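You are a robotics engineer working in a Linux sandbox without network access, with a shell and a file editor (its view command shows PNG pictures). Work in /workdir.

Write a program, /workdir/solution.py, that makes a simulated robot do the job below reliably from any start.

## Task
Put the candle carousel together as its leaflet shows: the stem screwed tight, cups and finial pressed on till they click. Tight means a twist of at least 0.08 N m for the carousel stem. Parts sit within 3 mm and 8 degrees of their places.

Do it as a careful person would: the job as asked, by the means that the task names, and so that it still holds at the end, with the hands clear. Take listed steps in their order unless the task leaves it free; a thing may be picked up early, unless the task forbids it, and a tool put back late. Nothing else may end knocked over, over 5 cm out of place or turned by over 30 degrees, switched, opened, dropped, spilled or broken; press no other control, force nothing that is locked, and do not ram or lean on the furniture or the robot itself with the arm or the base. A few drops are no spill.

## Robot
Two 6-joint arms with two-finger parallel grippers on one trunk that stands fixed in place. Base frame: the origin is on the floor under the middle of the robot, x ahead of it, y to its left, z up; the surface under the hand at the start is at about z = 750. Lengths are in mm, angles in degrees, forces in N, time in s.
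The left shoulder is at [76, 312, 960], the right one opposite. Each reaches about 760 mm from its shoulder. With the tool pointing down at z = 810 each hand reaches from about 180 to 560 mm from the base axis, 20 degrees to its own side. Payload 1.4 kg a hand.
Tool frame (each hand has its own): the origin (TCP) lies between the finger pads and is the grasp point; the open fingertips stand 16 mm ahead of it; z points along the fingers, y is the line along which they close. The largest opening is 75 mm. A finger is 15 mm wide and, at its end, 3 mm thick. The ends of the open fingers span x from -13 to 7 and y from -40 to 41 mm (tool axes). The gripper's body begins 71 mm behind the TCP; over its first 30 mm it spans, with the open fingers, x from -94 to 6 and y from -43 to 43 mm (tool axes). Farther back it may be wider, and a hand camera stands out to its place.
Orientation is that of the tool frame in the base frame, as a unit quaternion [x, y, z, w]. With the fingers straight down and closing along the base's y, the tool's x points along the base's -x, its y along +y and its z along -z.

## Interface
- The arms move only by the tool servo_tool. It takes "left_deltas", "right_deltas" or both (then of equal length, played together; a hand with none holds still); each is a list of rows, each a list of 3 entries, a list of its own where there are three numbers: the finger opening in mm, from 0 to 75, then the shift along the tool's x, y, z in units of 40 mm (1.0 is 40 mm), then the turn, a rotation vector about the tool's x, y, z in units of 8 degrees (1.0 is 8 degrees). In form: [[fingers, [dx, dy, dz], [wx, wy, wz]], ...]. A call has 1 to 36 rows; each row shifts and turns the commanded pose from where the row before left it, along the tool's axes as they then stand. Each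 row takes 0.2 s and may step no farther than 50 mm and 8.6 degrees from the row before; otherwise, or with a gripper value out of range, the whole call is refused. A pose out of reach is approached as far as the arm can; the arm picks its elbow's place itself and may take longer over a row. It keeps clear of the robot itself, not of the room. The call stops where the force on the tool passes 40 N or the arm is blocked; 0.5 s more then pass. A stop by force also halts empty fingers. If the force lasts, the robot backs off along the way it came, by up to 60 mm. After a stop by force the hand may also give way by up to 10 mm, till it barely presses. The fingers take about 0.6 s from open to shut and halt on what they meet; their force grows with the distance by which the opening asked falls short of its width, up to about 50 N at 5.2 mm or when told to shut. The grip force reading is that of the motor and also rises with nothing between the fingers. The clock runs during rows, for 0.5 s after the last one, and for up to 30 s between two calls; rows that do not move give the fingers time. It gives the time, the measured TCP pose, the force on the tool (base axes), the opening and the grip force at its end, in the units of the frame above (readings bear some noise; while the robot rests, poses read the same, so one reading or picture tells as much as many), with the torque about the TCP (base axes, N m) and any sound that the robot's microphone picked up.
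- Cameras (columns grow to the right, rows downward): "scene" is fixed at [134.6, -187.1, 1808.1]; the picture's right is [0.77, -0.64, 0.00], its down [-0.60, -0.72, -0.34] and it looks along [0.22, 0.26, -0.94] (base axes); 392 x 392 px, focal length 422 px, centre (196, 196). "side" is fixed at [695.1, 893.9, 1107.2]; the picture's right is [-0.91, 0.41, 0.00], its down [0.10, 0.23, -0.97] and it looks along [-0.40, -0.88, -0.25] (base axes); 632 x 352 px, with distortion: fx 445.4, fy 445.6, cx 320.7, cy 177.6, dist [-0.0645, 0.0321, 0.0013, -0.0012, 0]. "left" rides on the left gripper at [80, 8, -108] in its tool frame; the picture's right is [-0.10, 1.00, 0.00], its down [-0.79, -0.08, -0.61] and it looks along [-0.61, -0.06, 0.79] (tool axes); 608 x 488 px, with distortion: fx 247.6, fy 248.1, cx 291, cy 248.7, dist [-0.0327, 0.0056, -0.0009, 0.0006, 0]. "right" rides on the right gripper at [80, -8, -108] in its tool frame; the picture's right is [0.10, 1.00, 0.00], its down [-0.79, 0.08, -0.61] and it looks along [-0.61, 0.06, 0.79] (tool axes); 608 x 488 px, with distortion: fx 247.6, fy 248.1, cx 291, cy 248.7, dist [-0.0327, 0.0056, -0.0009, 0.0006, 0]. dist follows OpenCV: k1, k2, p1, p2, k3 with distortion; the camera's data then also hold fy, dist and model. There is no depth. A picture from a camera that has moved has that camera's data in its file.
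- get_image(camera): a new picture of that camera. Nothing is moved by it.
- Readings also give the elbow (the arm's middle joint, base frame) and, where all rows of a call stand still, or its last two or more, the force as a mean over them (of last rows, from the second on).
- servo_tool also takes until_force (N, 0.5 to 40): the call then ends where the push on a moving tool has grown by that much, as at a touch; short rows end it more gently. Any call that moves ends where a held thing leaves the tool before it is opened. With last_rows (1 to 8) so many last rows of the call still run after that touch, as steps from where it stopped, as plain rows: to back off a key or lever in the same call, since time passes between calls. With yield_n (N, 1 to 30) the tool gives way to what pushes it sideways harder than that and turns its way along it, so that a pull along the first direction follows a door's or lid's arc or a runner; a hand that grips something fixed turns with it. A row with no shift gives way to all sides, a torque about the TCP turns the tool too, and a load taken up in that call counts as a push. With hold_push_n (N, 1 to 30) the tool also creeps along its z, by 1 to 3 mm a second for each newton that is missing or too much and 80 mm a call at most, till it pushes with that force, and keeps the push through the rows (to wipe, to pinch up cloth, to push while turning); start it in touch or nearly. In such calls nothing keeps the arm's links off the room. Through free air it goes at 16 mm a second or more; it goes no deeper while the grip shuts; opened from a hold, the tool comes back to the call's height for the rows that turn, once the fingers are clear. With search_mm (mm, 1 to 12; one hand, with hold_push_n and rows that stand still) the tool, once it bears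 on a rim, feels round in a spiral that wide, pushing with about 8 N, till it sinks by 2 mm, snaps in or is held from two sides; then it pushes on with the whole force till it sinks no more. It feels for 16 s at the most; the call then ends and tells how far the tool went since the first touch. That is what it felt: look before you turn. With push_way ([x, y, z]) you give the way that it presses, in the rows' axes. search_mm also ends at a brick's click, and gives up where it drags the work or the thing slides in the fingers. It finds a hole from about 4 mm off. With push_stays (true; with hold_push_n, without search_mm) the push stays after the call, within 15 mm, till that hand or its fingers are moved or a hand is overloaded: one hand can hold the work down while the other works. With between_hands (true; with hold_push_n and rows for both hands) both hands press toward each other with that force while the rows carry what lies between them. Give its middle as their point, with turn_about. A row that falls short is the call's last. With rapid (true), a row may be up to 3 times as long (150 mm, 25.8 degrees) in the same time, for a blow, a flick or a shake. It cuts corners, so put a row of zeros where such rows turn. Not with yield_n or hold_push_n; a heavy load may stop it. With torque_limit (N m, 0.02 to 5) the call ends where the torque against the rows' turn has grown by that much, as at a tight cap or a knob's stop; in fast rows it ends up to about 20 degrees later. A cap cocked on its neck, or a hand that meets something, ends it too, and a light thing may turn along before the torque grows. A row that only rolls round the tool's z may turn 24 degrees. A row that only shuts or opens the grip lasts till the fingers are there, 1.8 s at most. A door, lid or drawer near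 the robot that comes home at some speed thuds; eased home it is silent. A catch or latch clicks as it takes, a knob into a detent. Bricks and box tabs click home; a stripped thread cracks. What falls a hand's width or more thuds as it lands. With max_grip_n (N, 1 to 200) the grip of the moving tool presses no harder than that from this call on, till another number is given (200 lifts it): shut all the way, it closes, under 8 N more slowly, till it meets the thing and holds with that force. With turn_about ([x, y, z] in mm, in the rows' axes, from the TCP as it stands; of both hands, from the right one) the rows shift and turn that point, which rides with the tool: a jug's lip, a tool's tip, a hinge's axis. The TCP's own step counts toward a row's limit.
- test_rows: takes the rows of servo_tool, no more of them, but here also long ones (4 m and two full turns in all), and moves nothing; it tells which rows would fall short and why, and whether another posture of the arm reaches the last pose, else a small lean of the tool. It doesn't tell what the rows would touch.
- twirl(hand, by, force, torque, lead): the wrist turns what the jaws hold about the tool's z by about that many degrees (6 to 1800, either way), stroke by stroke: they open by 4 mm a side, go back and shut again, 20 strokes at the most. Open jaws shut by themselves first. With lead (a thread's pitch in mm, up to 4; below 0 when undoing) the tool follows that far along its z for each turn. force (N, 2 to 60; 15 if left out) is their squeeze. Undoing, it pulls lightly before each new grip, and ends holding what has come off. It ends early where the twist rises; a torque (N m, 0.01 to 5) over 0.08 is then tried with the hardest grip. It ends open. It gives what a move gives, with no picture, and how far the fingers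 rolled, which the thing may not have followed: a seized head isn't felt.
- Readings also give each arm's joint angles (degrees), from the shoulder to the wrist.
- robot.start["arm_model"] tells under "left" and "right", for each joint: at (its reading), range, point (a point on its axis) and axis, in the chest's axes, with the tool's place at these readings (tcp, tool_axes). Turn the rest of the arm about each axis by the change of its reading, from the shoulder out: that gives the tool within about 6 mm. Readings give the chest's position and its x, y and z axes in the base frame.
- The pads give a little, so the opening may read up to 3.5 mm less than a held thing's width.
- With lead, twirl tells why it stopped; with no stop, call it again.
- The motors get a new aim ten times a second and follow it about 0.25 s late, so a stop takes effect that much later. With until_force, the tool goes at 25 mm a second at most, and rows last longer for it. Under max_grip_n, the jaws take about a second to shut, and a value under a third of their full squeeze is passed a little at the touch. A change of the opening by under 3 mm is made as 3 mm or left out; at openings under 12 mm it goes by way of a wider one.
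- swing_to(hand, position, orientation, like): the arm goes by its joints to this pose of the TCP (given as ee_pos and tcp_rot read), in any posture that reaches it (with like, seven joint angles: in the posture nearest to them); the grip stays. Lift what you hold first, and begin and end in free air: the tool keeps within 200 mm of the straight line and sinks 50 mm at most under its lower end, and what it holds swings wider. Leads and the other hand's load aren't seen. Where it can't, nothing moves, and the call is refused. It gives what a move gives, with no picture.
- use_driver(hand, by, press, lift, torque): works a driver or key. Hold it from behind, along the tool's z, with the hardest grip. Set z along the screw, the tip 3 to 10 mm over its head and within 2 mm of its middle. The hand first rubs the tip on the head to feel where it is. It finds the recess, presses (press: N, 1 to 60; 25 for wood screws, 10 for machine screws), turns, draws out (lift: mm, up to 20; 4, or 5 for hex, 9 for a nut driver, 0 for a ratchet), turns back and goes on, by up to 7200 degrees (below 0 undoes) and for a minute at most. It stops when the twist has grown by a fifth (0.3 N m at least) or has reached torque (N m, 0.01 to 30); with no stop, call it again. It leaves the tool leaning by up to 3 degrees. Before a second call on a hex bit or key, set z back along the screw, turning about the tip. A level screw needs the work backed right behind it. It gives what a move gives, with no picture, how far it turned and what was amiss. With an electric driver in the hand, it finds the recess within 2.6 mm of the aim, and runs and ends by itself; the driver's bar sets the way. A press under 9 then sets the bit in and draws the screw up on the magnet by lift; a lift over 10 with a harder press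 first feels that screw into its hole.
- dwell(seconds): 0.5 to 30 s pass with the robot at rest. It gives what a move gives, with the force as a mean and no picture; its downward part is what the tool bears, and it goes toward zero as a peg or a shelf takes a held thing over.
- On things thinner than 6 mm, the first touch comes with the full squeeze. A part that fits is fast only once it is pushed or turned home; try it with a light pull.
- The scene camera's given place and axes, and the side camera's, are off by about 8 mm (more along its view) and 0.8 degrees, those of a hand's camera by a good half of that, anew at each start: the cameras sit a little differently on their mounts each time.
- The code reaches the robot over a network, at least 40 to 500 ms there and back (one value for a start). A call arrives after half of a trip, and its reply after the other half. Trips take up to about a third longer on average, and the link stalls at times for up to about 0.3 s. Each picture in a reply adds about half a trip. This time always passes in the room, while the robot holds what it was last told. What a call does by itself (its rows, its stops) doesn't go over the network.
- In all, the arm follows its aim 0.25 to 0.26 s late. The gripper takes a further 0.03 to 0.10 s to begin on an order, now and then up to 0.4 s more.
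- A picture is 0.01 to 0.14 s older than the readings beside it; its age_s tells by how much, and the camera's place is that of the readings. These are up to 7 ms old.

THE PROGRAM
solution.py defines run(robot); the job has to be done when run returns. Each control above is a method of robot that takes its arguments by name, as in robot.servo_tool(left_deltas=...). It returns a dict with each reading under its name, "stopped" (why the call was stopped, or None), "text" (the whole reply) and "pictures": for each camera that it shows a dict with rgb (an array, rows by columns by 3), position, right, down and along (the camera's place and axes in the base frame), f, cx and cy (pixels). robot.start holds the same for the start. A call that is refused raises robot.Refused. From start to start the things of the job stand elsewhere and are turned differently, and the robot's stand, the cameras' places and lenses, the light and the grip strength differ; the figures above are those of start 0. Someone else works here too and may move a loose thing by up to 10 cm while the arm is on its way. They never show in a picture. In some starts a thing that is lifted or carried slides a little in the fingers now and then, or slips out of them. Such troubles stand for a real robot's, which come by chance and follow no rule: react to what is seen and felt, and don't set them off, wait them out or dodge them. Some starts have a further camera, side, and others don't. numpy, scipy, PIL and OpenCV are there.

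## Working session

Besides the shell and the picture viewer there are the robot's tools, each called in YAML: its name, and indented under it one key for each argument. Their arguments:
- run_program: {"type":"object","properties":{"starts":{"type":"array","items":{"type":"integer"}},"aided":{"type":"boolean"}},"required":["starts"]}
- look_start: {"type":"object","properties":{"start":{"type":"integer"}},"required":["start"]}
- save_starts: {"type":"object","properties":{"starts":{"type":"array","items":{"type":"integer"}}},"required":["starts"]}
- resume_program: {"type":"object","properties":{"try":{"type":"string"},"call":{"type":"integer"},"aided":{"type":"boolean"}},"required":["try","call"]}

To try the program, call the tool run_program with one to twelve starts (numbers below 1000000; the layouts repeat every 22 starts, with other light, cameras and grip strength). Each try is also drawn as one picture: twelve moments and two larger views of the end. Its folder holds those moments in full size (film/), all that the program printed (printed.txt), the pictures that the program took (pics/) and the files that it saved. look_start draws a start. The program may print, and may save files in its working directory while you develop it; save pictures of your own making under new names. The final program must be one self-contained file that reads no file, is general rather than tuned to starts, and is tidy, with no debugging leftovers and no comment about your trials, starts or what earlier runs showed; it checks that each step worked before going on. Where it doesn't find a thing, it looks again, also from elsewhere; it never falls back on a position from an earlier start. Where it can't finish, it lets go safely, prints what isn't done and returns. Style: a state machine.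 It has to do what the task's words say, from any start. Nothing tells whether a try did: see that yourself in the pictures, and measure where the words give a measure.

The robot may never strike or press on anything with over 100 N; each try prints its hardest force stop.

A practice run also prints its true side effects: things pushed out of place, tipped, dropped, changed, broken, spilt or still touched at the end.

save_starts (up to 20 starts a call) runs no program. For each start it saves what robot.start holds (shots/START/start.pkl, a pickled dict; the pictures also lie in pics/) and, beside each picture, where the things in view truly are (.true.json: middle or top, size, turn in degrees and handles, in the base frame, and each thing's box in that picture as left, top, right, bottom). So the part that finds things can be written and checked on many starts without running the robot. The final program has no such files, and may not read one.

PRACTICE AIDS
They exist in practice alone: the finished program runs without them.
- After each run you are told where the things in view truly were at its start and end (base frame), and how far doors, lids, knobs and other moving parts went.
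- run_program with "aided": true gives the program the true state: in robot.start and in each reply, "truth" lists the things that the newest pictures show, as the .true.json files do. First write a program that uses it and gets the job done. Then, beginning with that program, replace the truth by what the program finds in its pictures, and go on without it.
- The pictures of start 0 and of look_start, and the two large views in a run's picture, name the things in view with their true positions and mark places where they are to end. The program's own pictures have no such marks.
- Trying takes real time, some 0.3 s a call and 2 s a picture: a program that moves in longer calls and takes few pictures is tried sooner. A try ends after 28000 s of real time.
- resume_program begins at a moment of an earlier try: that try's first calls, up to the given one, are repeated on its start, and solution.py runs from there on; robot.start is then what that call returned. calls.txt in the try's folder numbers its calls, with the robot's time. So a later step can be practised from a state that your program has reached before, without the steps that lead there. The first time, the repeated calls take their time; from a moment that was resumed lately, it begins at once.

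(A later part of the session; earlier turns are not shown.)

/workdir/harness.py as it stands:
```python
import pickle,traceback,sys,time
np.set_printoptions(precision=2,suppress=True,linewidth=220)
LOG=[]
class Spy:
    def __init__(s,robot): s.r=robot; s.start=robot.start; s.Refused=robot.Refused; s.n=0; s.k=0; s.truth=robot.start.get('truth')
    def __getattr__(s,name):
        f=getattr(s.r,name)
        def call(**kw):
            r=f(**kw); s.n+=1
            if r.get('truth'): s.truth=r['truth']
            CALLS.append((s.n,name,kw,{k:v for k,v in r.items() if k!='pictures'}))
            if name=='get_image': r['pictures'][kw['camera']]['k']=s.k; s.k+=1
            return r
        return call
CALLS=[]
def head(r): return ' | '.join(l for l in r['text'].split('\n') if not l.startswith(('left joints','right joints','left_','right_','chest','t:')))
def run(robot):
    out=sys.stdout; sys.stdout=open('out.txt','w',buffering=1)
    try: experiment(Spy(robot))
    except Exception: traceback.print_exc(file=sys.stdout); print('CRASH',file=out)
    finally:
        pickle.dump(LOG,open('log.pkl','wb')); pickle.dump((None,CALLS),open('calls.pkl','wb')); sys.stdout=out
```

View /workdir/v1.png

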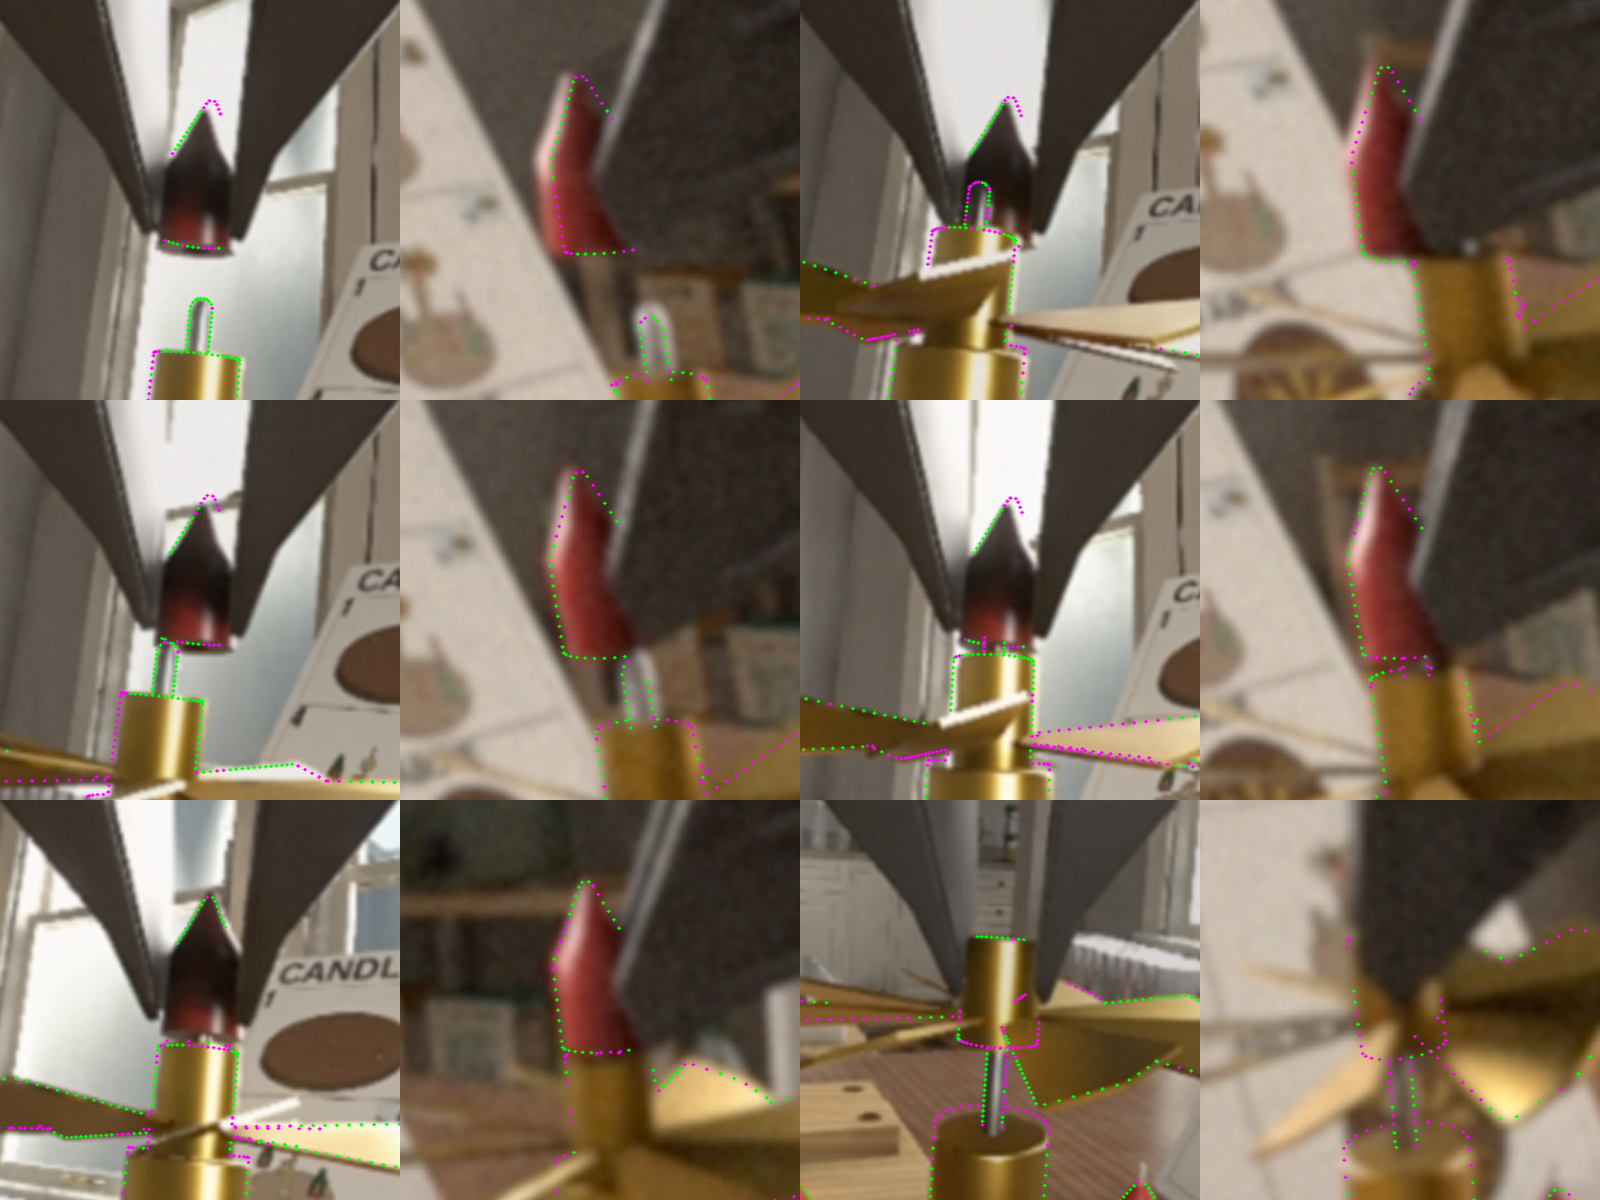

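```bash
cd /workdir && ls && wc -l src/*.py && cat mk.sh
```

```text
aid.py
calls.py
cl.py
core.py
dbg.py
det0.pkl
det1.pkl
det10.pkl
det11.pkl
det12.pkl
det13.pkl
det14.pkl
det15.pkl
det16.pkl
det17.pkl
det18.pkl
det19.pkl
det2.pkl
det20.pkl
det21.pkl
det3.pkl
det4.pkl
det5.pkl
det6.pkl
det7.pkl
det8.pkl
det9.pkl
drift.py
e1.py
e2.py
e3.py
ed.py
fits.pkl
fl.sh
h_job_old.txt
harness.py
jlog.py
lg.py
lib0.py
mk.sh
mont.py
obs.pkl
off.py
pics
runs
shapefit.py
shots
sm.sh
solution.py
src
st.py
start0
sv.py
t1.py
t10.py
t11.py
t12.py
t13.py
t14.py
t15.py
t16.py
t17.py
t18.py
t19.py
t2.py
t20.py
t21.py
t22.py
t23.py
t24.py
t25.py
t25a.txt
t25b.txt
t3.py
t30.py
t31.py
t4.py
t40.py
t41.py
t42.py
t43.py
t44.py
t45.py
t46.py
t47.py
t47a.txt
t47b.txt
t48.py
t49.py
t5.py
t50.py
t51.py
t52.py
t53.py
t54.py
t55.py
t56.py
t57.py
t6.py
t7.py
t8.py
t9.py
t9b.py
tab.py
v1.png
v2.png
vis0.py
x1.py
x10.py
x11.py
x2.py
x3.py
x4.py
x5.py
x6.py
x7.py
x8.py
x9.py
xlib.py
   101 src/a_geom.py
   246 src/b_shapes.py
   241 src/c_vision.py
   354 src/d_arm.py
    58 src/e_calib.py
   198 src/f_scene.py
   115 src/fz_find.py
   207 src/g_plan.py
   642 src/h_job.py
  2162 total
cat $(ls src/*.py | LC_ALL=C sort) > core.py
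if [ -n "$1" ]; then cat core.py harness.py $@ > solution.py; fi
```

```bash
cd /workdir && cat src/g_plan.py
```

```text
# ---------------------------------------------------------------- planning

Move = collections.namedtuple('Move', 'cost arm hold pick place')


class Site:
    """A pose at which a part is taken up or put down.

    The hand comes from `rise` over it and turns through `sweep` there; `press` weighs a tilted push.
    """

    def __init__(self, at, rise=30, sweep=0, press=0, aimed=False):
        self.pose, self.rise, self.sweep, self.press, self.aimed = at, rise, sweep, press, aimed


def spun(at, centre, angle, rise=0):
    """Poses turned about the upright through centre, and raised."""
    about = turn(Z * angle)
    return pose(centre - about @ centre + Z * rise, about) @ at


def effort(arm, tools):
    """The cost of each pose of the tool for the joints; inf if it is out of reach."""
    joints = arm.chain.solve(tools) - arm.errors.values[:6]
    margin = arm.chain.margin(joints)
    cost = 12 * np.exp(-np.maximum(margin - 3, 0) / 4) + 3 * np.nan_to_num((joints[..., 4] - 90) / 55) ** 4
    return np.where((margin > 3) & (tools[..., 2, 2] < -0.3), cost, np.inf)


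class Router:
    """Finds the arm, the hold and the postures that bring one part to its seat, in several moves if need be."""

    RELAY = 18

    def __init__(self, scene, arms, thing):
        self.scene, self.arms, self.thing, self.obstacles = scene, arms, thing, scene.obstacles(without=thing)
        self.stances, self.stance, self.stages, self.onward = map(
            functools.cache, (self.stances, self.stance, self.stages, self.onward))

    def stances(self, arm, hold, site):
        """The tool's poses for this hold at a site, with their cost for the joints, cheapest first."""
        tools, centre = hold.tools(site.pose), site.pose[:3, 3]
        lowest = tools[:, 2, :3] @ hand_at(arm.side, hold.opening).points[::4].T + tools[:, 2, 3:]
        tools = tools[lowest.min(axis=1) > TABLE_Z - Scene.GRAZE]
        if not len(tools):
            return []
        cost = np.max([effort(arm, spun(tools, centre, -angle, rise))
                       for angle, rise in {(0, 0), (0, site.rise), (site.sweep / 2, 0), (site.sweep, 0)}], axis=0)
        cost += (tools[:, 2, 1] / 0.2) ** 2 + site.press * (1 - tools[:, 2, 2] ** 2)
        if site.aimed:
            eye = apply(inverse(hold.held), arm.errors.mount[:3, 3])
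            cost += 5 * ramp(angle_between(eye, Z), 35, 15)
        return [(cost[i], tools[i]) for i in np.argsort(cost) if np.isfinite(cost[i])]

    def risk(self, arm, hand, tool, site):
        """The cost of the hand's nearness to things while it comes to a site and works there."""
        gap = np.inf
        for angle, rise in sorted({(0, 0), (0, site.rise / 2), (0, site.rise + 15), (site.sweep / 2, 0), (site.sweep, 0)}):
            gap = min(gap, self.scene.clearance(hand, spun(tool, site.pose[:3, 3], -angle, rise), self.obstacles))
            if gap < 0.5:
                return np.inf
        gap = min(gap, self.scene.clearance(hand, tool, self.obstacles, arm.chain.limb(arm.chain.solve(tool))))
        sight = np.linspace(apply(tool, arm.errors.mount[:3, 3]), site.pose[:3, 3] + site.rise / 2 * Z, 12)[:-3]
        blind = site.aimed and cdist(sight, self.obstacles[:, :3]).min() < 10
        return 25 * np.exp(-gap / 3) + 3 * np.exp(-gap / 10) + 6 * blind if gap >= 0.5 else np.inf

    def stance(self, arm, hold, site):
        """The cheapest stance, all told, as (cost, tool)."""
        hand, best = hand_at(arm.side, hold.opening), (np.inf, None)
        for cost, tool in self.stances(arm, hold, site):
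            if cost >= best[0]:
                break
            cost += self.risk(arm, hand, tool, site)
            if cost < best[0]:
                best = cost, tool
        return best

    def move(self, source, goal, holds, bound=90):
        """The cheapest way for one hand to take the part at one site and put it down at another, or None."""
        options, best = [], None
        for arm, hold in itertools.product(self.arms, holds):
            picks = self.stances(arm, hold, source)
            places = picks and self.stances(arm, hold, goal)
            if places:
                options.append((hold.cost + picks[0][0] + places[0][0], places[0][0], arm, hold))
        for least, placing, arm, hold in sorted(options, key=lambda option: option[0]):
            if least >= bound:
                break
            taking, pick = self.stance(arm, hold, source)
            if hold.cost + taking + placing < bound:
                placing, place = self.stance(arm, hold, goal)
                if hold.cost + taking + placing < bound:
                    bound = hold.cost + taking + placing
                    best = Move(bound, arm, hold, pick, place)
        return best

    def stages(self, tilt, rise=0):
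        """Free places on the table, between the arms, where the part can be put down at one of its rests."""
        spots = [spot for spot in box((320, 290, 350), (60, -60, 150, -150), [TABLE_Z])
                 if self.scene.above_ground(ring(spot, 45, [1])).min() > 0.9
                 and cdist([spot[:2]], self.obstacles[:, :2]).min() > 60]
        return [Site(self.thing.kind.resting(spot, TABLE_Z + rise, tilt, direction), 20)
                for spot in spots[:2 if tilt else 4] for direction in (range(0, 360, 45) if tilt else [0])]

    def onward(self, stage, goal):
        """The cost of going on from a place on the table, by way of standing upright if that is better."""
        holds = self.thing.kind.holds
        direct = self.move(stage, goal, holds)
        cost = direct.cost if direct else np.inf
        for upright in self.stages(0)[:2] * int(stage.pose[2, 2] < 0.99):
            rest = self.RELAY + self.onward(upright, goal)
            move = cost - rest > 8 and self.move(stage, upright, holds, min(cost - rest, 90))
            cost = move.cost + rest if move else cost
        return cost

    def route(self, goal, bound):
        """The first move toward the goal, where it ends, and the cost of all; None if there is no way."""
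        kind, source, best = self.thing.kind, Site(self.thing.pose), None
        move = self.move(source, goal, kind.holds, min(bound, 90))
        if move:
            best, bound = (move, goal, move.cost), move.cost
        ways = [(kind.holds, tilt, self.RELAY * (1.5 if tilt else 1)) for tilt in kind.rests]
        if self.thing.tilt > 30:
            ways.append((kind.pinches, kind.rest(self.thing.tilt), self.RELAY * 2))
        for holds, tilt, toll in ways:
            for stage in self.stages(tilt):
                first = bound - toll > 20 and self.move(source, stage, holds, min(bound - toll - 10, 90))
                if first and toll + first.cost + self.onward(stage, goal) < bound:
                    bound = toll + first.cost + self.onward(stage, goal)
                    best = first, stage, bound
        return best


class Planner:
    """Finds places to look from, and ways for the arms that touch nothing."""

    def __init__(self, scene):
        self.scene = scene

    def vantage(self, arm, points, taste, partner_postures=(), without=None):
        """The way to a pose from which the arm's camera sees the points; taste rates lines of sight."""
        target, mount = points.mean(axis=0), arm.errors.mount
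        yaws = bearing(target - arm.chain.origins[0]) + np.arange(-90, 91, 15)
        axes = np.array([tool_axes(yaw, tilt) for yaw in yaws for tilt in range(-20, 71, 10)])
        spots = box((0, 35, 70), (-110, -55, 0, 55, 110), range(60, 261, 40))
        tools = np.tile(np.eye(4), (len(axes), len(spots), 1, 1))
        tools[..., :3, :3], tools[..., :3, 3] = axes[:, None], target - np.einsum('aij,sj->asi', axes, spots)
        tools = tools.reshape(-1, 4, 4)
        cameras = tools @ mount
        sights = target - cameras[:, :3, 3]
        aside = 1 - (unit(sights) * cameras[:, :3, 2]).sum(axis=1)
        cost = effort(arm, tools) / 3 + np.linalg.norm(sights, axis=1) / 40 + 6 * aside + taste(unit(sights))
        cost[self.scene.above_ground(tools[:, :3, 3]) < 50] = np.inf
        partner, hand = arm.partner, hand_at(arm.side, 75)
        obstacles = self.scene.obstacles(arms=[(partner, joints) for joints in partner_postures or [partner.links]])
        screens = [(partner.body, partner.errors.tool(joints)) for joints in partner_postures[:1] or [partner.links]]
        shapes, queue, tried = self.scene.shapes(without), [(cost[i], False, i) for i in np.argsort(cost)[:3000]], []
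        while queue and np.isfinite(queue[0][0]) and len(tried) < 8:
            total, rated, i = heapq.heappop(queue)
            if not rated:
                if self.scene.clearance(hand, tools[i], obstacles, arm.chain.limb(arm.chain.solve(tools[i]))) > 18:
                    view = Sight(arm.lens, cameras[i], [(hand, tools[i])] + screens)
                    hidden = 1 - (view.shows(points, 6) & view.reaches(points, shapes)).mean()
                    heapq.heappush(queue, (total + 12 * hidden, True, i))
            elif all(length(tools[i, :3, 3] - place) > 50 for place in tried):
                way = self.way(arm, tools[i], -4)
                if way is not None:
                    return way
                tried.append(tools[i, :3, 3])
        return None

    def way(self, arm, goal, least=-12):
        """Joint waypoints to a pose of the tool, over everything that stands between; None if there is none."""
        start, end = arm.links, arm.errors.joints(goal)
        if arm.chain.margin(end) < 1:
            return None
        obstacles = self.scene.obstacles(arms=[(arm.partner, arm.partner.links)])
        ways = [[end]]
        for folded, height in itertools.product((0, 0.5, 1), range(830, 1080, 35)):
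            ways.append([arm.raised(start, height), arm.raised(start, height, folded),
                         arm.raised(end, height, folded), arm.raised(end, height), end])
        best = least, None
        for waypoints in ways:
            spare = self.spare(arm, [start] + waypoints, obstacles, best[0])
            if spare >= 0:
                return waypoints
            if spare > best[0]:
                best = spare, waypoints
        return best[1]

    def spare(self, arm, waypoints, obstacles, bound):
        """By how much a way keeps more than the wanted distance, which is least near its ends."""
        path = np.vstack([np.linspace(p, q, int(np.abs(q - p).max() / 2.5) + 2)[1:]
                          for p, q in zip(waypoints[:-1], waypoints[1:])])
        gap = lambda joints, tool: self.scene.clearance(arm.body, tool, obstacles, arm.chain.limb(joints))
        ends = [(tool[:3, 3], gap(joints, tool)) for joints in (waypoints[0], waypoints[-1])
                for tool in [arm.errors.tool(joints)]]
        spare = np.inf
        for joints in path[np.argsort(np.arange(len(path)) % 4, kind='stable')]:
            tool = arm.errors.tool(joints)
            wanted = min(22, *(own - 2 + 0.1 * length(tool[:3, 3] - place) for place, own in ends))
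            spare = min(spare, gap(joints, tool) - wanted)
            if spare <= bound:
                break
        return spare
```

```bash
cd /workdir && sed -n 1,330p src/h_job.py
```

```text
# ---------------------------------------------------------------- the job

class Step:
    """One part to fit: its seat on the plinth, the height over it where it enters, and how it goes home."""

    def __init__(self, kind, seat, entry, finish):
        self.kind, self.seat, self.entry, self.finish = kind, seat, entry, finish


LEAFLET = ([Step(STEMS, ORIGIN, 8.0, 'turn')]
           + [Step(CUPS, place, 5.3, 'press') for place in STUD_PLACES]
           + [Step(TREES, place, 11.5, 'sink') for place in DOWEL_PLACES]
           + [Step(CANDLES, place + 12.5 * Z, 14.5, 'sink') for place in STUD_PLACES]
           + [Step(WHEELS, 111 * Z, 29.5, 'sink'), Step(FINIALS, 132 * Z, 7.5, 'press')])
STROKE, THREAD = 60, 1440


def along(azimuth, dip):
    """Rates lines of sight by how near they run to one direction."""
    way = heading(azimuth) * np.cos(np.radians(dip)) - Z * np.sin(np.radians(dip))
    return lambda sights: 25 * (1 - sights @ way)


def steep(sights):
    return 8 * (1 + sights[:, 2])


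class Skills:
    """What the job knows, and the ways to move and to look that its states share."""

    def __init__(self, robot):
        self.robot, self.arms = robot, [Arm(robot, 'left'), Arm(robot, 'right')]
        self.arms[0].partner, self.arms[1].partner = self.arms[::-1]
        self.calibration = Calibration(self.arms)
        self.scene = Scene(self.calibration)
        self.planner = Planner(self.scene)
        self.step = self.thing = self.move = self.site = self.held = self.target = self.turned = None
        self.arm, self.hint, self.views, self.watched = self.arms[0], np.array([500.0, 0, BOARD_Z]), [], False
        self.tries, self.doubted, self.twists, self.misses = collections.Counter(), [], [], []

    @property
    def todo(self):
        done = [thing.step for thing in self.scene.fitted]
        return [step for step in LEAFLET if step not in done]

    @property
    def missing(self):
        """How many parts of each kind are needed and not known."""
        needed = collections.Counter(step.kind for step in self.todo)
        return needed - collections.Counter(thing.kind for thing in self.scene.loose)

    @property
    def holding(self):
        """Whether the fingers stand as far apart as the part that they should have."""
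        if self.arm.laden is None:
            return False
        hold = self.move.hold
        return (4 if hold.crude else self.thing.kind.width - 5) < self.arm.width < hold.opening - 9

    @property
    def seat(self):
        """Where the present step's part belongs."""
        finish = self.step.finish
        return Site(self.scene.plinth @ pose(self.step.seat), self.step.entry + 16, STROKE * (finish == 'turn'),
                    30 * (finish == 'press'), True)

    def travel(self, arm, goal):
        way = self.planner.way(arm, goal)
        if way is None:
            raise Trouble('no free way for the ' + arm.side + ' arm')
        arm.steer(way)

    def park(self, arm):
        goal = pose([300, arm.sign * 400, 990], tool_axes(0, 10))
        if length(arm.tool[:3, 3] - goal[:3, 3]) > 40:
            self.travel(arm, goal)

    def lift(self, by):
        self.arm.slide(shifted(self.arm.tool, by * Z), step=8)

    def peer(self, arm, points, taste, **options):
        """Takes the arm to where it sees the points well, if there is such a place."""
        way = self.planner.vantage(arm, points, taste, **options)
        if way is not None:
            arm.opening = 75.0
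            arm.steer(way)
        return way is not None

    def scan(self, arm, spot, radius, lines):
        """Views of a patch of the table along lines of sight: (turn from the arm's own direction, dip)."""
        ahead = bearing(spot - arm.chain.origins[0])
        return [arm.look() for azimuth, dip in lines if self.peer(arm, ring(spot, radius), along(ahead + azimuth, dip))]

    def anchor(self, view, marks=BOARDS + ('plinth',)):
        """Learns where the view was taken from, by the landmarks that it shows well."""
        view.camera = view.arm.errors.camera(view.links)
        for mark in marks:
            at, members = self.calibration.marks[mark], self.scene.features if mark == 'plinth' else [(BOARD, pose())]
            if length(at[:3, 3] - view.camera[:3, 3]) < 450 and view.shows(ring(at[:3, 3], 70)).mean() > 0.7:
                others = [(shape, self.scene.plinth @ local) for shape, local in self.scene.assembly]
                others = self.scene.fixtures[2:3] + [placed for thing in self.scene.loose for placed in thing.shapes] + others * (mark != 'plinth')
                fit = Fit([view], members, at, [5, 5, 4, 0.8, 0.8, 1.5], others=others)
                note(self, 'anchor', mark, round(fit.match, 2), twist_between(at, fit.pose).round(1))
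                if fit.match > 0.55:
                    self.calibration.loosen(mark, 0.5, 0.3)
                    self.calibration.see(view, mark, fit)

    def gather(self, views, places):
        """Looks in some views for the parts that are missing, first on the seats that they were put on."""
        for thing in [thing for thing in self.doubted if thing.step in self.todo and self.seated(thing, views) > 0.4]:
            self.scene.fitted.append(thing)
        for kind, count in sorted(self.missing.items(), key=lambda item: -item[0].shape.height - 3 * item[0].reach):
            for thing in Finder(self.scene, views, places).find(kind, count):
                note(self, 'found', kind.name, round(thing.merit, 2), thing.middle.round(), round(thing.tilt))

    def seated(self, thing, views):
        """How clearly the views show a part on its seat, from 0 to 1; nan if they don't show the seat."""
        at, kind = self.scene.plinth @ thing.pose, thing.kind
        others = [(shape, self.scene.plinth @ local) for shape, local in self.scene.assembly if local is not thing.pose]
        fit = Fit(views, kind.members, at, [1.5, 1.5, 3, 3, 3, 8 if kind is WHEELS else 0.01], others=others)
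        off = twist_between(at, fit.pose)
        note(self, 'check', kind.name, round(fit.merit, 2), len(fit.hits), off.round(1), views=views, part=fit.pose)
        if len(fit.hits) < 20:
            return np.nan
        thing.pose = thing.pose @ pose(axes=turn(Z * off[5]))
        return fit.merit * (fit.merit < 0.4 or length(off[:2]) < 4 and off[2] < 5 and length(off[3:5]) < 9)

    def check(self, thing, views):
        """Takes a part off the list of the fitted ones if the views show that it isn't on its seat."""
        if self.seated(thing, views) < 0.18:
            self.scene.fitted.remove(thing)
            self.doubted.append(thing)
            self.hint = apply(self.scene.plinth, thing.pose[:3, 3] * [1, 1, 0])

    def register(self, arm, others=(), yaws=(0,)):
        """A new view and the pose of the plinth as its camera sees it; None for the pose if it isn't there."""
        view, fit = arm.look(), None
        for yaw in yaws:
            start = self.scene.plinth @ pose(axes=turn(Z * yaw))
            trial = Fit([view], self.scene.features, start, [4, 4, 4, 0.7, 0.7, 2], others=others)
            fit = trial if fit is None or trial.match > fit.match else fit
            if fit.match > 0.65:
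                break
        view.match, view.moved = fit.match, twist_between(self.scene.plinth, fit.pose)
        if fit.match < 0.35:
            return view, None
        seen = inverse(view.camera) @ fit.pose
        self.calibration.see(view, 'plinth', fit)
        return view, seen

    def registered(self, others=()):
        """New views of the working hand and of the watching one, their cameras placed by the plinth."""
        pairs = [self.register(arm, others) for arm in [self.arm.partner] * self.watched + [self.arm]][::-1]
        if all(seen is None for _, seen in pairs):
            raise Astray('the plinth is not where it was')
        for view, seen in pairs:
            view.camera = view.arm.errors.camera(view.links) if seen is None else self.scene.plinth @ inverse(seen)
        return [view for view, seen in pairs if seen is not None or view.arm is self.arm]

    def centred(self, held):
        """The pose in the fingers nearest to this one that has the part's axis midway between the pads."""
        gripped = apply(inverse(held), self.move.hold.point) * Z
        axes = swing(held[:3, 2], held[:3, 2] * [1, 0, 1]) @ held[:3, :3]
        return pose(apply(held, gripped) * [1, 0, 1] - axes @ gripped, axes)

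    def see_held(self, views):
        """Sees how the part now sits in the fingers, where it may have slid, and returns its pose."""
        kind, tool, point, others = self.thing.kind, views[0].tool, self.move.hold.point, self.scene.shapes()

        def fit_from(angle, play):
            at = tool @ pose(point, turn(Y * angle)) @ pose(-point) @ self.centred(self.held)
            axes = np.c_[np.cross(tool[:3, 1], at[:3, 2]), tool[:3, 1], at[:3, 2]]
            return Fit(views, kind.members, at, [play, 0.5, play, 0.7, play, play if kind is WHEELS else 0.01], axes, others)

        fit = fit_from(0, 2.5)
        if fit.merit < 0.5:
            slid = max((fit_from(angle, 5) for angle in range(-48, 49, 12)), key=lambda each: each.merit)
            fit = slid if slid.merit > fit.merit + 0.08 else fit
        self.merit = fit.merit
        if fit.merit < 0.22 or not self.holding:
            raise Trouble('the ' + kind.name + ' is not seen in the fingers')
        self.held = inverse(tool) @ fit.pose
        self.arm.laden = Hand(self.arm.side, self.arm.width, apply(self.held, kind.points))
        return fit.pose

    def gauge(self, tag=''):
        """Sees how far the held part's foot is from its seat."""
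        views = self.registered(Thing(self.thing.kind, self.arm.tool @ self.held).shapes)
        at = self.see_held(views)
        miss = at[:3, 3] - self.seat.pose[:3, 3]
        self.target = apply(self.arm.tool, self.held[:3, 3]) - miss
        note(self, tag, 'm', np.array([v.match for v in views] + [self.merit]), 'miss', miss, 'lean', at[:2, 2] * 57, 'own', views[0].moved[:3].round(1), views=views, part=at)
        return miss

    def aligned(self, tool, foot, axis=Z):
        """The pose of the tool nearest to this one that has the held part's foot there and its axis that way."""
        axes = swing(tool[:3, :3] @ self.held[:3, 2], axis) @ tool[:3, :3]
        return pose(foot - axes @ self.held[:3, 3], axes)

    def slid(self):
        """Whether the part sits so differently in the fingers that the move has to be planned anew."""
        planned = self.move.hold.held
        return angle_between(planned[:3, 2], self.held[:3, 2]) > 8 or length(planned[:3, 3] - self.held[:3, 3]) > 6

    def close(self, at):
        """Grips the part, which was seen at a pose."""
        arm, kind, crude = self.arm, self.thing.kind, self.move.hold.crude
        arm.grip(0, max_grip_n=12 if crude else kind.squeeze)
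        self.held = inverse(arm.tool) @ at if crude else self.centred(inverse(arm.tool) @ at)
        arm.laden, arm.clicked = Hand(arm.side, arm.width, apply(self.held, kind.points)), False
        if not self.holding:
            arm.laden = None
            raise Trouble('the fingers have missed the ' + kind.name)

    def let_go(self, wider=0):
        self.arm.weight = 0
        self.arm.relax()
        self.arm.laden = None
        self.arm.grip(self.move.hold.opening + wider)


class Job(Skills):
    """The state machine: each state is a method that returns the name of the next one."""

    def run(self):
        state = 'survey'
        while state:
            try:
                if state != 'give_up' and self.exhausted(state):
                    state = 'give_up'
                mark(self, state)
                state = getattr(self, state)()
            except (Trouble, self.robot.Refused) as trouble:
                print(state + ':', trouble)
                state = None if state == 'give_up' else 'relocate' if isinstance(trouble, Astray) and state != 'relocate' else 'recover'
        if self.todo:
            print('Not done:', ', '.join(step.kind.name for step in self.todo))

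    def exhausted(self, state):
        """Counts the visits to a state, and tells whether they are too many."""
        limits = {'survey': 3, 'recover': 45, 'choose': 90, 'carry': 90, 'search': 30, 'relocate': 8, 'review': 4}
        self.tries[state] += 1
        return self.tries[state] > limits.get(state, 150)

    # ---- finding the parts

    def survey(self):
        """Looks over the table from above, and finds the plinth, the boards, the leaflet and the parts."""
        scene, calibration, views = self.scene, self.calibration, []
        for arm in self.arms:
            self.park(arm)
        scene.floor, scene.loose, located = BOARD_Z + 149, [], False
        for arm in self.arms:
            own, fits = [], 0
            for line in ((0, 70), (-40, 50), (45, 50), (0, 55), (25, 65), (-25, 65), (0, 85)):
                if fits < 3:
                    own += self.scan(arm, scene.plinth[:3, 3] if located else np.array([500.0, 30, PLINTH_Z]), 70, [line])
                    fit = own and find_carousel(own[-1], scene)
                    note(self, 'survey', arm.side, fit and round(fit.match, 2))
                    if fit:
                        if not located:
                            calibration.place('plinth', fit.pose, PLINTH_Z)
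                        calibration.see(own[-1], 'plinth', fit)
                        fits, located = fits + 1, True
            if fits:
                calibration.see_fingers(arm, own[:3])
                side = (scene.plinth[1, 3] + arm.sign * 270) * Y + BOARD_Z * Z
                own += self.scan(arm, side + 470 * X, 130, ((-45, 55), (0, 80), (45, 55)))
                own += self.scan(arm, side + 610 * X, 90, ((0, 90),))
            self.park(arm)
            if not fits:
                raise Trouble('the ' + arm.side + ' hand does not see the plinth')
            views += own
        for view in views:
            view.camera = view.arm.errors.camera(view.links)
        boards = find_boards(views)
        if boards is None:
            raise Trouble('the boards are not seen')
        for name, at in zip(BOARDS, boards):
            calibration.place(name, at, BOARD_Z)
        scene.sheet = find_sheet(views)
        for view in views:
            self.anchor(view, BOARDS)
        for view in views:
            view.camera = view.arm.errors.camera(view.links)
        self.gather(views, TABLE)
        note(self, 'surveyed', survey=views)
        return 'search'

    def search(self):
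        """Looks from one place after another, the likeliest first, till no part is missing."""
        spots = sorted(box((330, 470, 610), range(-360, 361, 180), [BOARD_Z]), key=lambda spot: length(spot - self.hint))
        for spot in [self.hint] + spots:
            if not self.missing:
                break
            arm = self.arms[int(spot[1] < self.scene.plinth[1, 3])]
            self.park(arm.partner)
            self.scene.floor = BOARD_Z + max(kind.shape.height for kind in self.missing) + 30 * (STEMS in self.missing)
            views = self.scan(arm, spot, 100, ((-30, 70), (30, 70)))
            for view in views:
                self.anchor(view)
            if views:
                self.gather(views, grid(spot[:2], (200, 200)))
        self.scene.floor = TABLE_Z
        return 'survey' if self.missing else 'choose'

    def relocate(self):
        """Finds the plinth again with the free hand."""
        arm = self.arm.partner
        if not self.holding:
            self.park(self.arm)
        for line in ((0, 55), (-35, 45), (35, 45)):
            for view in self.scan(arm, self.scene.plinth[:3, 3] + 50 * Z, 130, [line]):
                fit = find_carousel(view, self.scene)
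                if fit:
                    self.calibration.place('plinth', fit.pose, PLINTH_Z)
                    self.calibration.see(view, 'plinth', fit)
                    return 'recover'
        raise Trouble('the plinth is not seen')

    # ---- fetching a part

    def choose(self):
        """Takes the leaflet's next kind of part, its farthest free seat, and the part that is easiest to bring."""
        if not self.todo:
            return 'review'
        kind, bound = self.todo[0].kind, 300
        self.step = max((step for step in self.todo if step.kind is kind), key=lambda step: self.scene.plinth[0, :3] @ step.seat)
        for thing in sorted((thing for thing in self.scene.loose if thing.kind is kind), key=lambda thing: thing.tilt):
            route = Router(self.scene, self.arms, thing).route(self.seat, bound)
```

```bash
cd /workdir && sed -n 331,642p src/h_job.py
```

```text
            if route:
                self.thing, (self.move, self.site, bound) = thing, route
        if bound == 300:
            raise Trouble('no way to bring a ' + kind.name)
        self.arm, self.turned, self.twists, self.misses, self.tries['entry'] = self.move.arm, None, [], [], 0
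        note(self, 'choose', kind.name, self.thing.middle.round(), round(self.thing.tilt), desc(self.move), 'seat' if self.site.aimed else self.site.pose[:3, 3].round(), round(bound))
        return 'sight'

    def sight(self):
        """Looks closely at the part and its neighbours, which may have been moved, and plans the grasp by that."""
        arm, scene, middle = self.arm, self.scene, self.thing.middle
        self.park(arm.partner)
        if not self.peer(arm, apply(self.thing.pose, self.thing.kind.points[::12]), steep, without=self.thing):
            raise Trouble('no place to look from')
        view, self.hint = arm.look(), middle
        self.anchor(view)
        for thing in sorted(scene.loose, key=lambda thing: length(thing.middle - middle)):
            others, points = scene.screens(thing), apply(thing.pose, thing.kind.points[::8])
            if thing is self.thing or length(thing.middle - middle) < 130 and (view.shows(points) & view.reaches(points, others)).mean() > 0.7:
                fit = thing.kind.fit([view], thing.pose, others, 4, True)
                note(self, ' sight', thing.kind.name, round(fit.merit, 2), twist_between(thing.pose, fit.pose).round(1), views=[view] if thing is self.thing else None, part=fit.pose)
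                if fit.merit > (0.3 if thing is self.thing else 0.45):
                    thing.pose = fit.pose
                elif fit.merit < 0.2 or thing is self.thing:
                    scene.loose.remove(thing)
        if self.missing:
            return 'search'
        holds = self.thing.kind.pinches if self.move.hold.crude else self.thing.kind.holds
        move, self.views = Router(scene, [arm], self.thing).move(Site(self.thing.pose), self.site, holds), [view]
        self.move = move or self.move
        return 'grasp' if move else 'choose'

    def grasp(self):
        """Comes over the part, sees it once more, goes down, grips it and lifts it."""
        arm, thing, kind, point = self.arm, self.thing, self.thing.kind, self.move.hold.point
        arm.opening = self.move.hold.opening
        self.travel(arm, shifted(self.move.pick, 30 * Z))
        view = arm.look()
        self.anchor(view)
        fit = kind.fit([view], thing.pose, self.scene.screens(thing), 3.5, True)
        note(self, ' above', round(fit.merit, 2), twist_between(thing.pose, fit.pose).round(1), views=[view], part=fit.pose)
        if fit.merit < 0.2:
            self.scene.loose.remove(thing)
            self.lift(30)
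            return 'search'
        fit = kind.fit(self.views + [view], fit.pose, self.scene.screens(thing))
        tools = self.move.hold.tools(fit.pose, np.arange(0, 360, 1))
        pick, thing.pose = tools[np.argmax((tools[:, :3, :3] * self.move.pick[:3, :3]).sum(axis=(1, 2)))], fit.pose
        arm.slide(arm.over(pick, 8), step=8)
        miss = arm.settle(point, apply(pick, point), 1.4)
        self.close(thing.pose)
        note(self, 'grip', round(miss, 1), arm.width, arm.reply[arm.side + '_gripper_force'])
        self.scene.loose.remove(thing)
        arm.weight = kind.weight
        self.lift(32)
        return 'carry'

    def carry(self):
        """Brings the held part over its site; if that cannot be done, over a free place on the table."""
        arm, thing, planned = self.arm, self.thing, self.move.hold
        router, hold = Router(self.scene, [arm], thing), Hold(self.held, planned.point, planned.opening, 0, planned.crude)
        sites = [self.seat if self.site.aimed else self.site] * (self.tries['entry'] < 8)
        sites += [site for rise in (0, 10, 25) for tilt in thing.kind.rests for site in router.stages(tilt, rise)]
        for site in sites:
            place = router.stance(arm, hold, site)[1]
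            if place is not None:
                break
        else:
            raise Trouble('no place to put the ' + thing.kind.name)
        self.site, self.move = site, self.move._replace(hold=hold, place=place)
        entry = self.step.entry * site.aimed
        self.park(arm.partner)
        self.travel(arm, arm.over(shifted(place, entry * Z), 16))
        return 'watch' if site.aimed else 'lay'

    def lay(self):
        """Puts the part down on the table, to take it again in a better way."""
        arm, thing, at = self.arm, self.thing, self.site.pose
        if not self.move.hold.crude:
            self.see_held([arm.look()])
            if self.slid():
                return 'carry'
        point, place = self.move.hold.point, self.aligned(self.move.place, at[:3, 3], at[:3, 2])
        arm.slide(arm.over(place, 8), step=8)
        for _ in range(12):
            before = arm.tool[2, 3]
            arm.lower(point, 4, free=False)
            if before - arm.tool[2, 3] < 1.2 and arm.tool[2, 3] < place[2, 3] + 4:
                break
        note(self, 'laid', round(getattr(self, 'merit', 0), 2), twist_between(at, arm.tool @ self.held).round(1))
        self.let_go()
        tilt = thing.kind.rest(angle_between(at[:3, 2], Z))
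        thing.pose = thing.kind.resting(apply(arm.tool @ self.held, thing.kind.middle), TABLE_Z, tilt, bearing(at[:3, 2]))
        self.scene.loose.append(thing)
        self.lift(40)
        return 'choose'

    # ---- fitting it

    def watch(self):
        """Has the other hand look at the seat from across the working hand's line of sight."""
        arm, step, site = self.arm, self.step, self.site
        seat = site.pose[:3, 3]
        postures = [arm.errors.joints(spun(self.move.place, seat, -angle, rise))
                    for angle, rise in ((0, step.entry + 6), (0, 0), (site.sweep / 2, 0), (site.sweep, 0))]
        own = unit(seat + step.entry * Z - arm.errors.camera(postures[0])[:3, 3])
        tried = unit(seat - arm.partner.camera[:3, 3]) * bool(self.misses)
        across = lambda sights: 10 * (sights @ own) ** 2 + 10 * (sights[:, 2] + 0.45) ** 2 + 8 * ramp(sights @ tried, 0.9, 1)
        points = ring(seat, step.kind.width / 2 + 3, (step.entry - 3, step.entry + 15))
        self.watched = self.peer(arm.partner, points, across, partner_postures=postures + [arm.links])
        self.calibration.loosen('plinth', 1, 0.7)
        return 'aim'

    def aim(self):
        """Brings the part upright and right over its seat."""
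        arm, entry = self.arm, self.step.entry
        for _ in range(5):
            miss = self.gauge('hover')
            if self.slid() or self.tries['entry'] >= 8:
                return 'carry'
            goal = self.aligned(self.move.place, self.target + entry * Z)
            off = twist_between(arm.tool @ self.held, arm.over(goal, np.clip(miss[2] - entry, 6, 16)) @ self.held)
            if length(off[:3]) < 8 and length(off[3:5]) < 2.5 and miss[2] > entry + 2.5:
                break
            arm.slide(arm.over(goal, 11), step=5)
        return 'enter'

    def enter(self):
        """Lowers the part onto its pin or into its socket, and rubs it in."""
        arm, step, point = self.arm, self.step, self.held[:3, 3]
        bet, self.tries['entry'] = self.bet(), self.tries['entry'] + 1
        goal = self.target + bet + step.entry * Z
        above = lambda: apply(arm.tool, point)[2] - goal[2]
        error = arm.trim(point, goal, 0.4)
        if above() > 9:
            arm.lower(point, above() - 6)
            error = arm.trim(point, goal, 0.4)
        note(self, 'trim', round(error, 2), apply(arm.tool, point) - self.target)
        for _ in range(4):
            if above() > 1.8:
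                arm.lower(point, above() + 3, free=False)
        miss = bet
        for down, rub in ((4, 1.5), (6, 3)):
            arm.push(self.held[:3, 3], down, rub * (0.5 if step.kind is STEMS else 1), rub / 2 * unit((bet - miss) * [1, 1, 0]))
            miss = self.gauge('landed')
            if arm.clicked or miss[2] < step.entry - 1.8 and length(miss[:2]) < 3.5:
                return step.finish
            if length((bet - miss)[:2]) > 1.8:
                break
        return self.back_off(miss)

    def back_off(self, miss):
        """Lifts a part that has not gone in, to aim it anew."""
        self.misses.append(miss)
        self.arm.relax()
        self.lift(self.step.entry - miss[2] + 11)
        return 'aim' if len(self.misses) % 3 else 'watch'

    def bet(self):
        """The likeliest true place of the seat beside the seen one, after the landings that did not go in."""
        spots = box(*[np.arange(-3, 3.1, 0.5)] * 2, [0])
        chances = np.exp(-(spots ** 2).sum(axis=1) / 5)
        for miss in self.misses:
            chances *= 1 - 0.6 * np.exp(-((spots - miss)[:, :2] ** 2).sum(axis=1) / 1.2)
        return spots[chances.argmax()]

    def sink(self):
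        """Lowers a part that fits loosely all the way."""
        arm = self.arm
        for rub in (0, 1, 2):
            arm.slide(self.aligned(arm.tool, self.target - 3 * Z), step=3, free=False)
            arm.push(self.held[:3, 3], 3, rub)
            miss = self.gauge('sunk')
            if length(miss[:2]) > 4:
                break
            if miss[2] < 2 + rub:
                return 'release'
        return self.back_off(miss)

    def press(self):
        """Presses harder and harder till the part clicks."""
        arm, point = self.arm, self.held[:3, 3]
        for force in (13, 17, 21, 25, 29):
            if arm.clicked or apply(arm.tool, point)[2] < self.target[2] - 6:
                break
            with contextlib.suppress(Blocked):
                arm.push(point, force, 1.5 * (force > 24), then=2)
            note(self, 'press', force, apply(arm.tool, point) - self.target, arm.reply['stopped'], arm.reply.get('heard'))
        if not arm.clicked:
            raise Trouble('the ' + self.step.kind.name + ' does not click')
        return 'release'

    def turn(self):
        """One stroke of the screwing, in short steps once the thread is nearly used up."""
        arm, self.turned = self.arm, self.turned or 0
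        arm.weight, part = -4, STROKE if self.turned < THREAD - 2 * STROKE else STROKE // 5
        for _ in range(STROKE // part):
            start, foot, before = arm.tool, apply(arm.tool, self.held[:3, 3]), self.scene.plinth
            reply = arm.steer([arm.errors.joints(spun(start, foot, -angle)) for angle in range(4, part + 1, 4)], stride=12, free=False)
            self.turned += part
            self.calibration.loosen('plinth', 3, 8)
            view, _ = self.register(arm.partner if self.watched else arm, Thing(STEMS, arm.tool @ self.held).shapes, range(0, -part - 1, -5))
            self.twists.append((reply[arm.side + '_ft_torque'][2], -twist_between(before, self.scene.plinth)[5]))
            note(self, 'turned', self.turned, round(view.match, 2), np.array(self.twists[-1]), views=[view], part=arm.tool @ self.held)
            if self.tight() and self.gauge('tight')[2] < 1.5:
                return 'release'
        self.let_go(6)
        begin = self.begin()
        arm.steer([arm.errors.joints(spun(begin, self.scene.plinth[:3, 3], -angle, 1)) for angle in range(STROKE - 6, -1, -6)], stride=20)
        return 'regrip'

    def tight(self):
        """Whether the stem resists with twice the twist that is asked for, or takes the plinth along."""
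        torques, follows = np.transpose(self.twists)
        if self.turned <= THREAD - 2 * STROKE:
            return follows[-1] > 6
        return torques[-4:].mean() - np.median(torques[:20]) > 0.16 or follows[-8:].sum() > 3 or self.turned > 1.5 * THREAD

    def begin(self):
        """The tool's pose at the beginning of a stroke."""
        foot = self.scene.plinth[:3, 3] + 4 * max(1 - self.turned / THREAD, 0) * Z
        return shifted(self.move.place, foot - self.site.pose[:3, 3])

    def regrip(self):
        """Takes hold of the stem again for the next stroke."""
        arm, hold = self.arm, self.move.hold
        stem = Thing(STEMS, pose(4 * max(1 - self.turned / THREAD, 0) * Z))
        self.scene.fitted.append(stem)
        try:
            if length(self.begin()[:3, 3] - arm.tool[:3, 3]) > 12:
                arm.opening = STEMS.opening + 6
                self.travel(arm, arm.over(self.begin(), 6))
            self.calibration.loosen('plinth', 0.7, 0.5)
            view, seen = self.register(arm)
        finally:
            self.scene.fitted.remove(stem)
        if seen is None:
            self.turned = None
            raise Trouble('the stem is not on the plinth')
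        at = view.camera @ seen @ stem.pose
        arm.settle(hold.point, apply(at, apply(inverse(hold.held), hold.point) * Z), 1.3)
        self.close(at)
        return 'turn'

    def release(self):
        """Lets go of the fitted part and draws the hand away."""
        arm, kind = self.arm, self.step.kind
        at = inverse(self.scene.plinth) @ arm.tool @ self.held
        self.scene.fitted.append(Thing(kind, pose(self.step.seat, swing(at[:3, 2], Z) @ at[:3, :3]), self.step))
        self.turned = None
        self.let_go()
        self.lift(35)
        return 'inspect' if self.step.finish == 'sink' else 'choose'

    def inspect(self):
        """Sees whether the part has stayed on its seat."""
        self.check(self.scene.fitted[-1], self.registered())
        return 'search'

    # ---- ending

    def review(self):
        """Looks the finished carousel over from both sides, and takes the hands away."""
        views = []
        for arm in self.arms:
            self.park(arm.partner)
            if self.peer(arm, ring(self.scene.plinth[:3, 3], 75, (20, 140)), along(-arm.sign * 45, 35)):
                view, seen = self.register(arm)
                views += [view] * (seen is not None)
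        for thing in [thing for thing in self.scene.fitted if views and thing.kind in (TREES, CANDLES)]:
            self.check(thing, views)
        for arm in self.arms:
            self.park(arm)
        return 'search' if self.todo else None

    def recover(self):
        """Takes the strain off the arms, and goes on by what the hand now has."""
        arm, self.scene.floor = self.arm, TABLE_Z
        arm.weight = 0
        for each in self.arms:
            each.relax()
        if self.scene.sheet is None:
            return 'survey'
        if self.holding and arm.clicked:
            return 'release'
        if self.move:
            self.move.hold.cost += 4
        if self.holding and self.turned is None:
            self.tries['entry'] += 2
            arm.weight = self.thing.kind.weight
            self.lift(25)
            return 'carry'
        if arm.laden is not None:
            self.hint = arm.tool[:3, 3] * [1, 1, 0] + BOARD_Z * Z
        arm.laden = None
        arm.grip(max(arm.width, self.move.hold.opening if self.move else 0))
        self.lift(40 if arm.tool[2, 3] < 960 else 0)
        return 'search' if self.turned is None else 'regrip'

    def give_up(self):
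        """Puts down what the hand has, and takes the hands away."""
        if self.holding and self.turned is None:
            self.tries['entry'] = 8
            self.carry()
            self.lay()
        if self.arm.laden is not None:
            self.let_go()
            self.lift(40)
        for arm in self.arms:
            self.park(arm)
```

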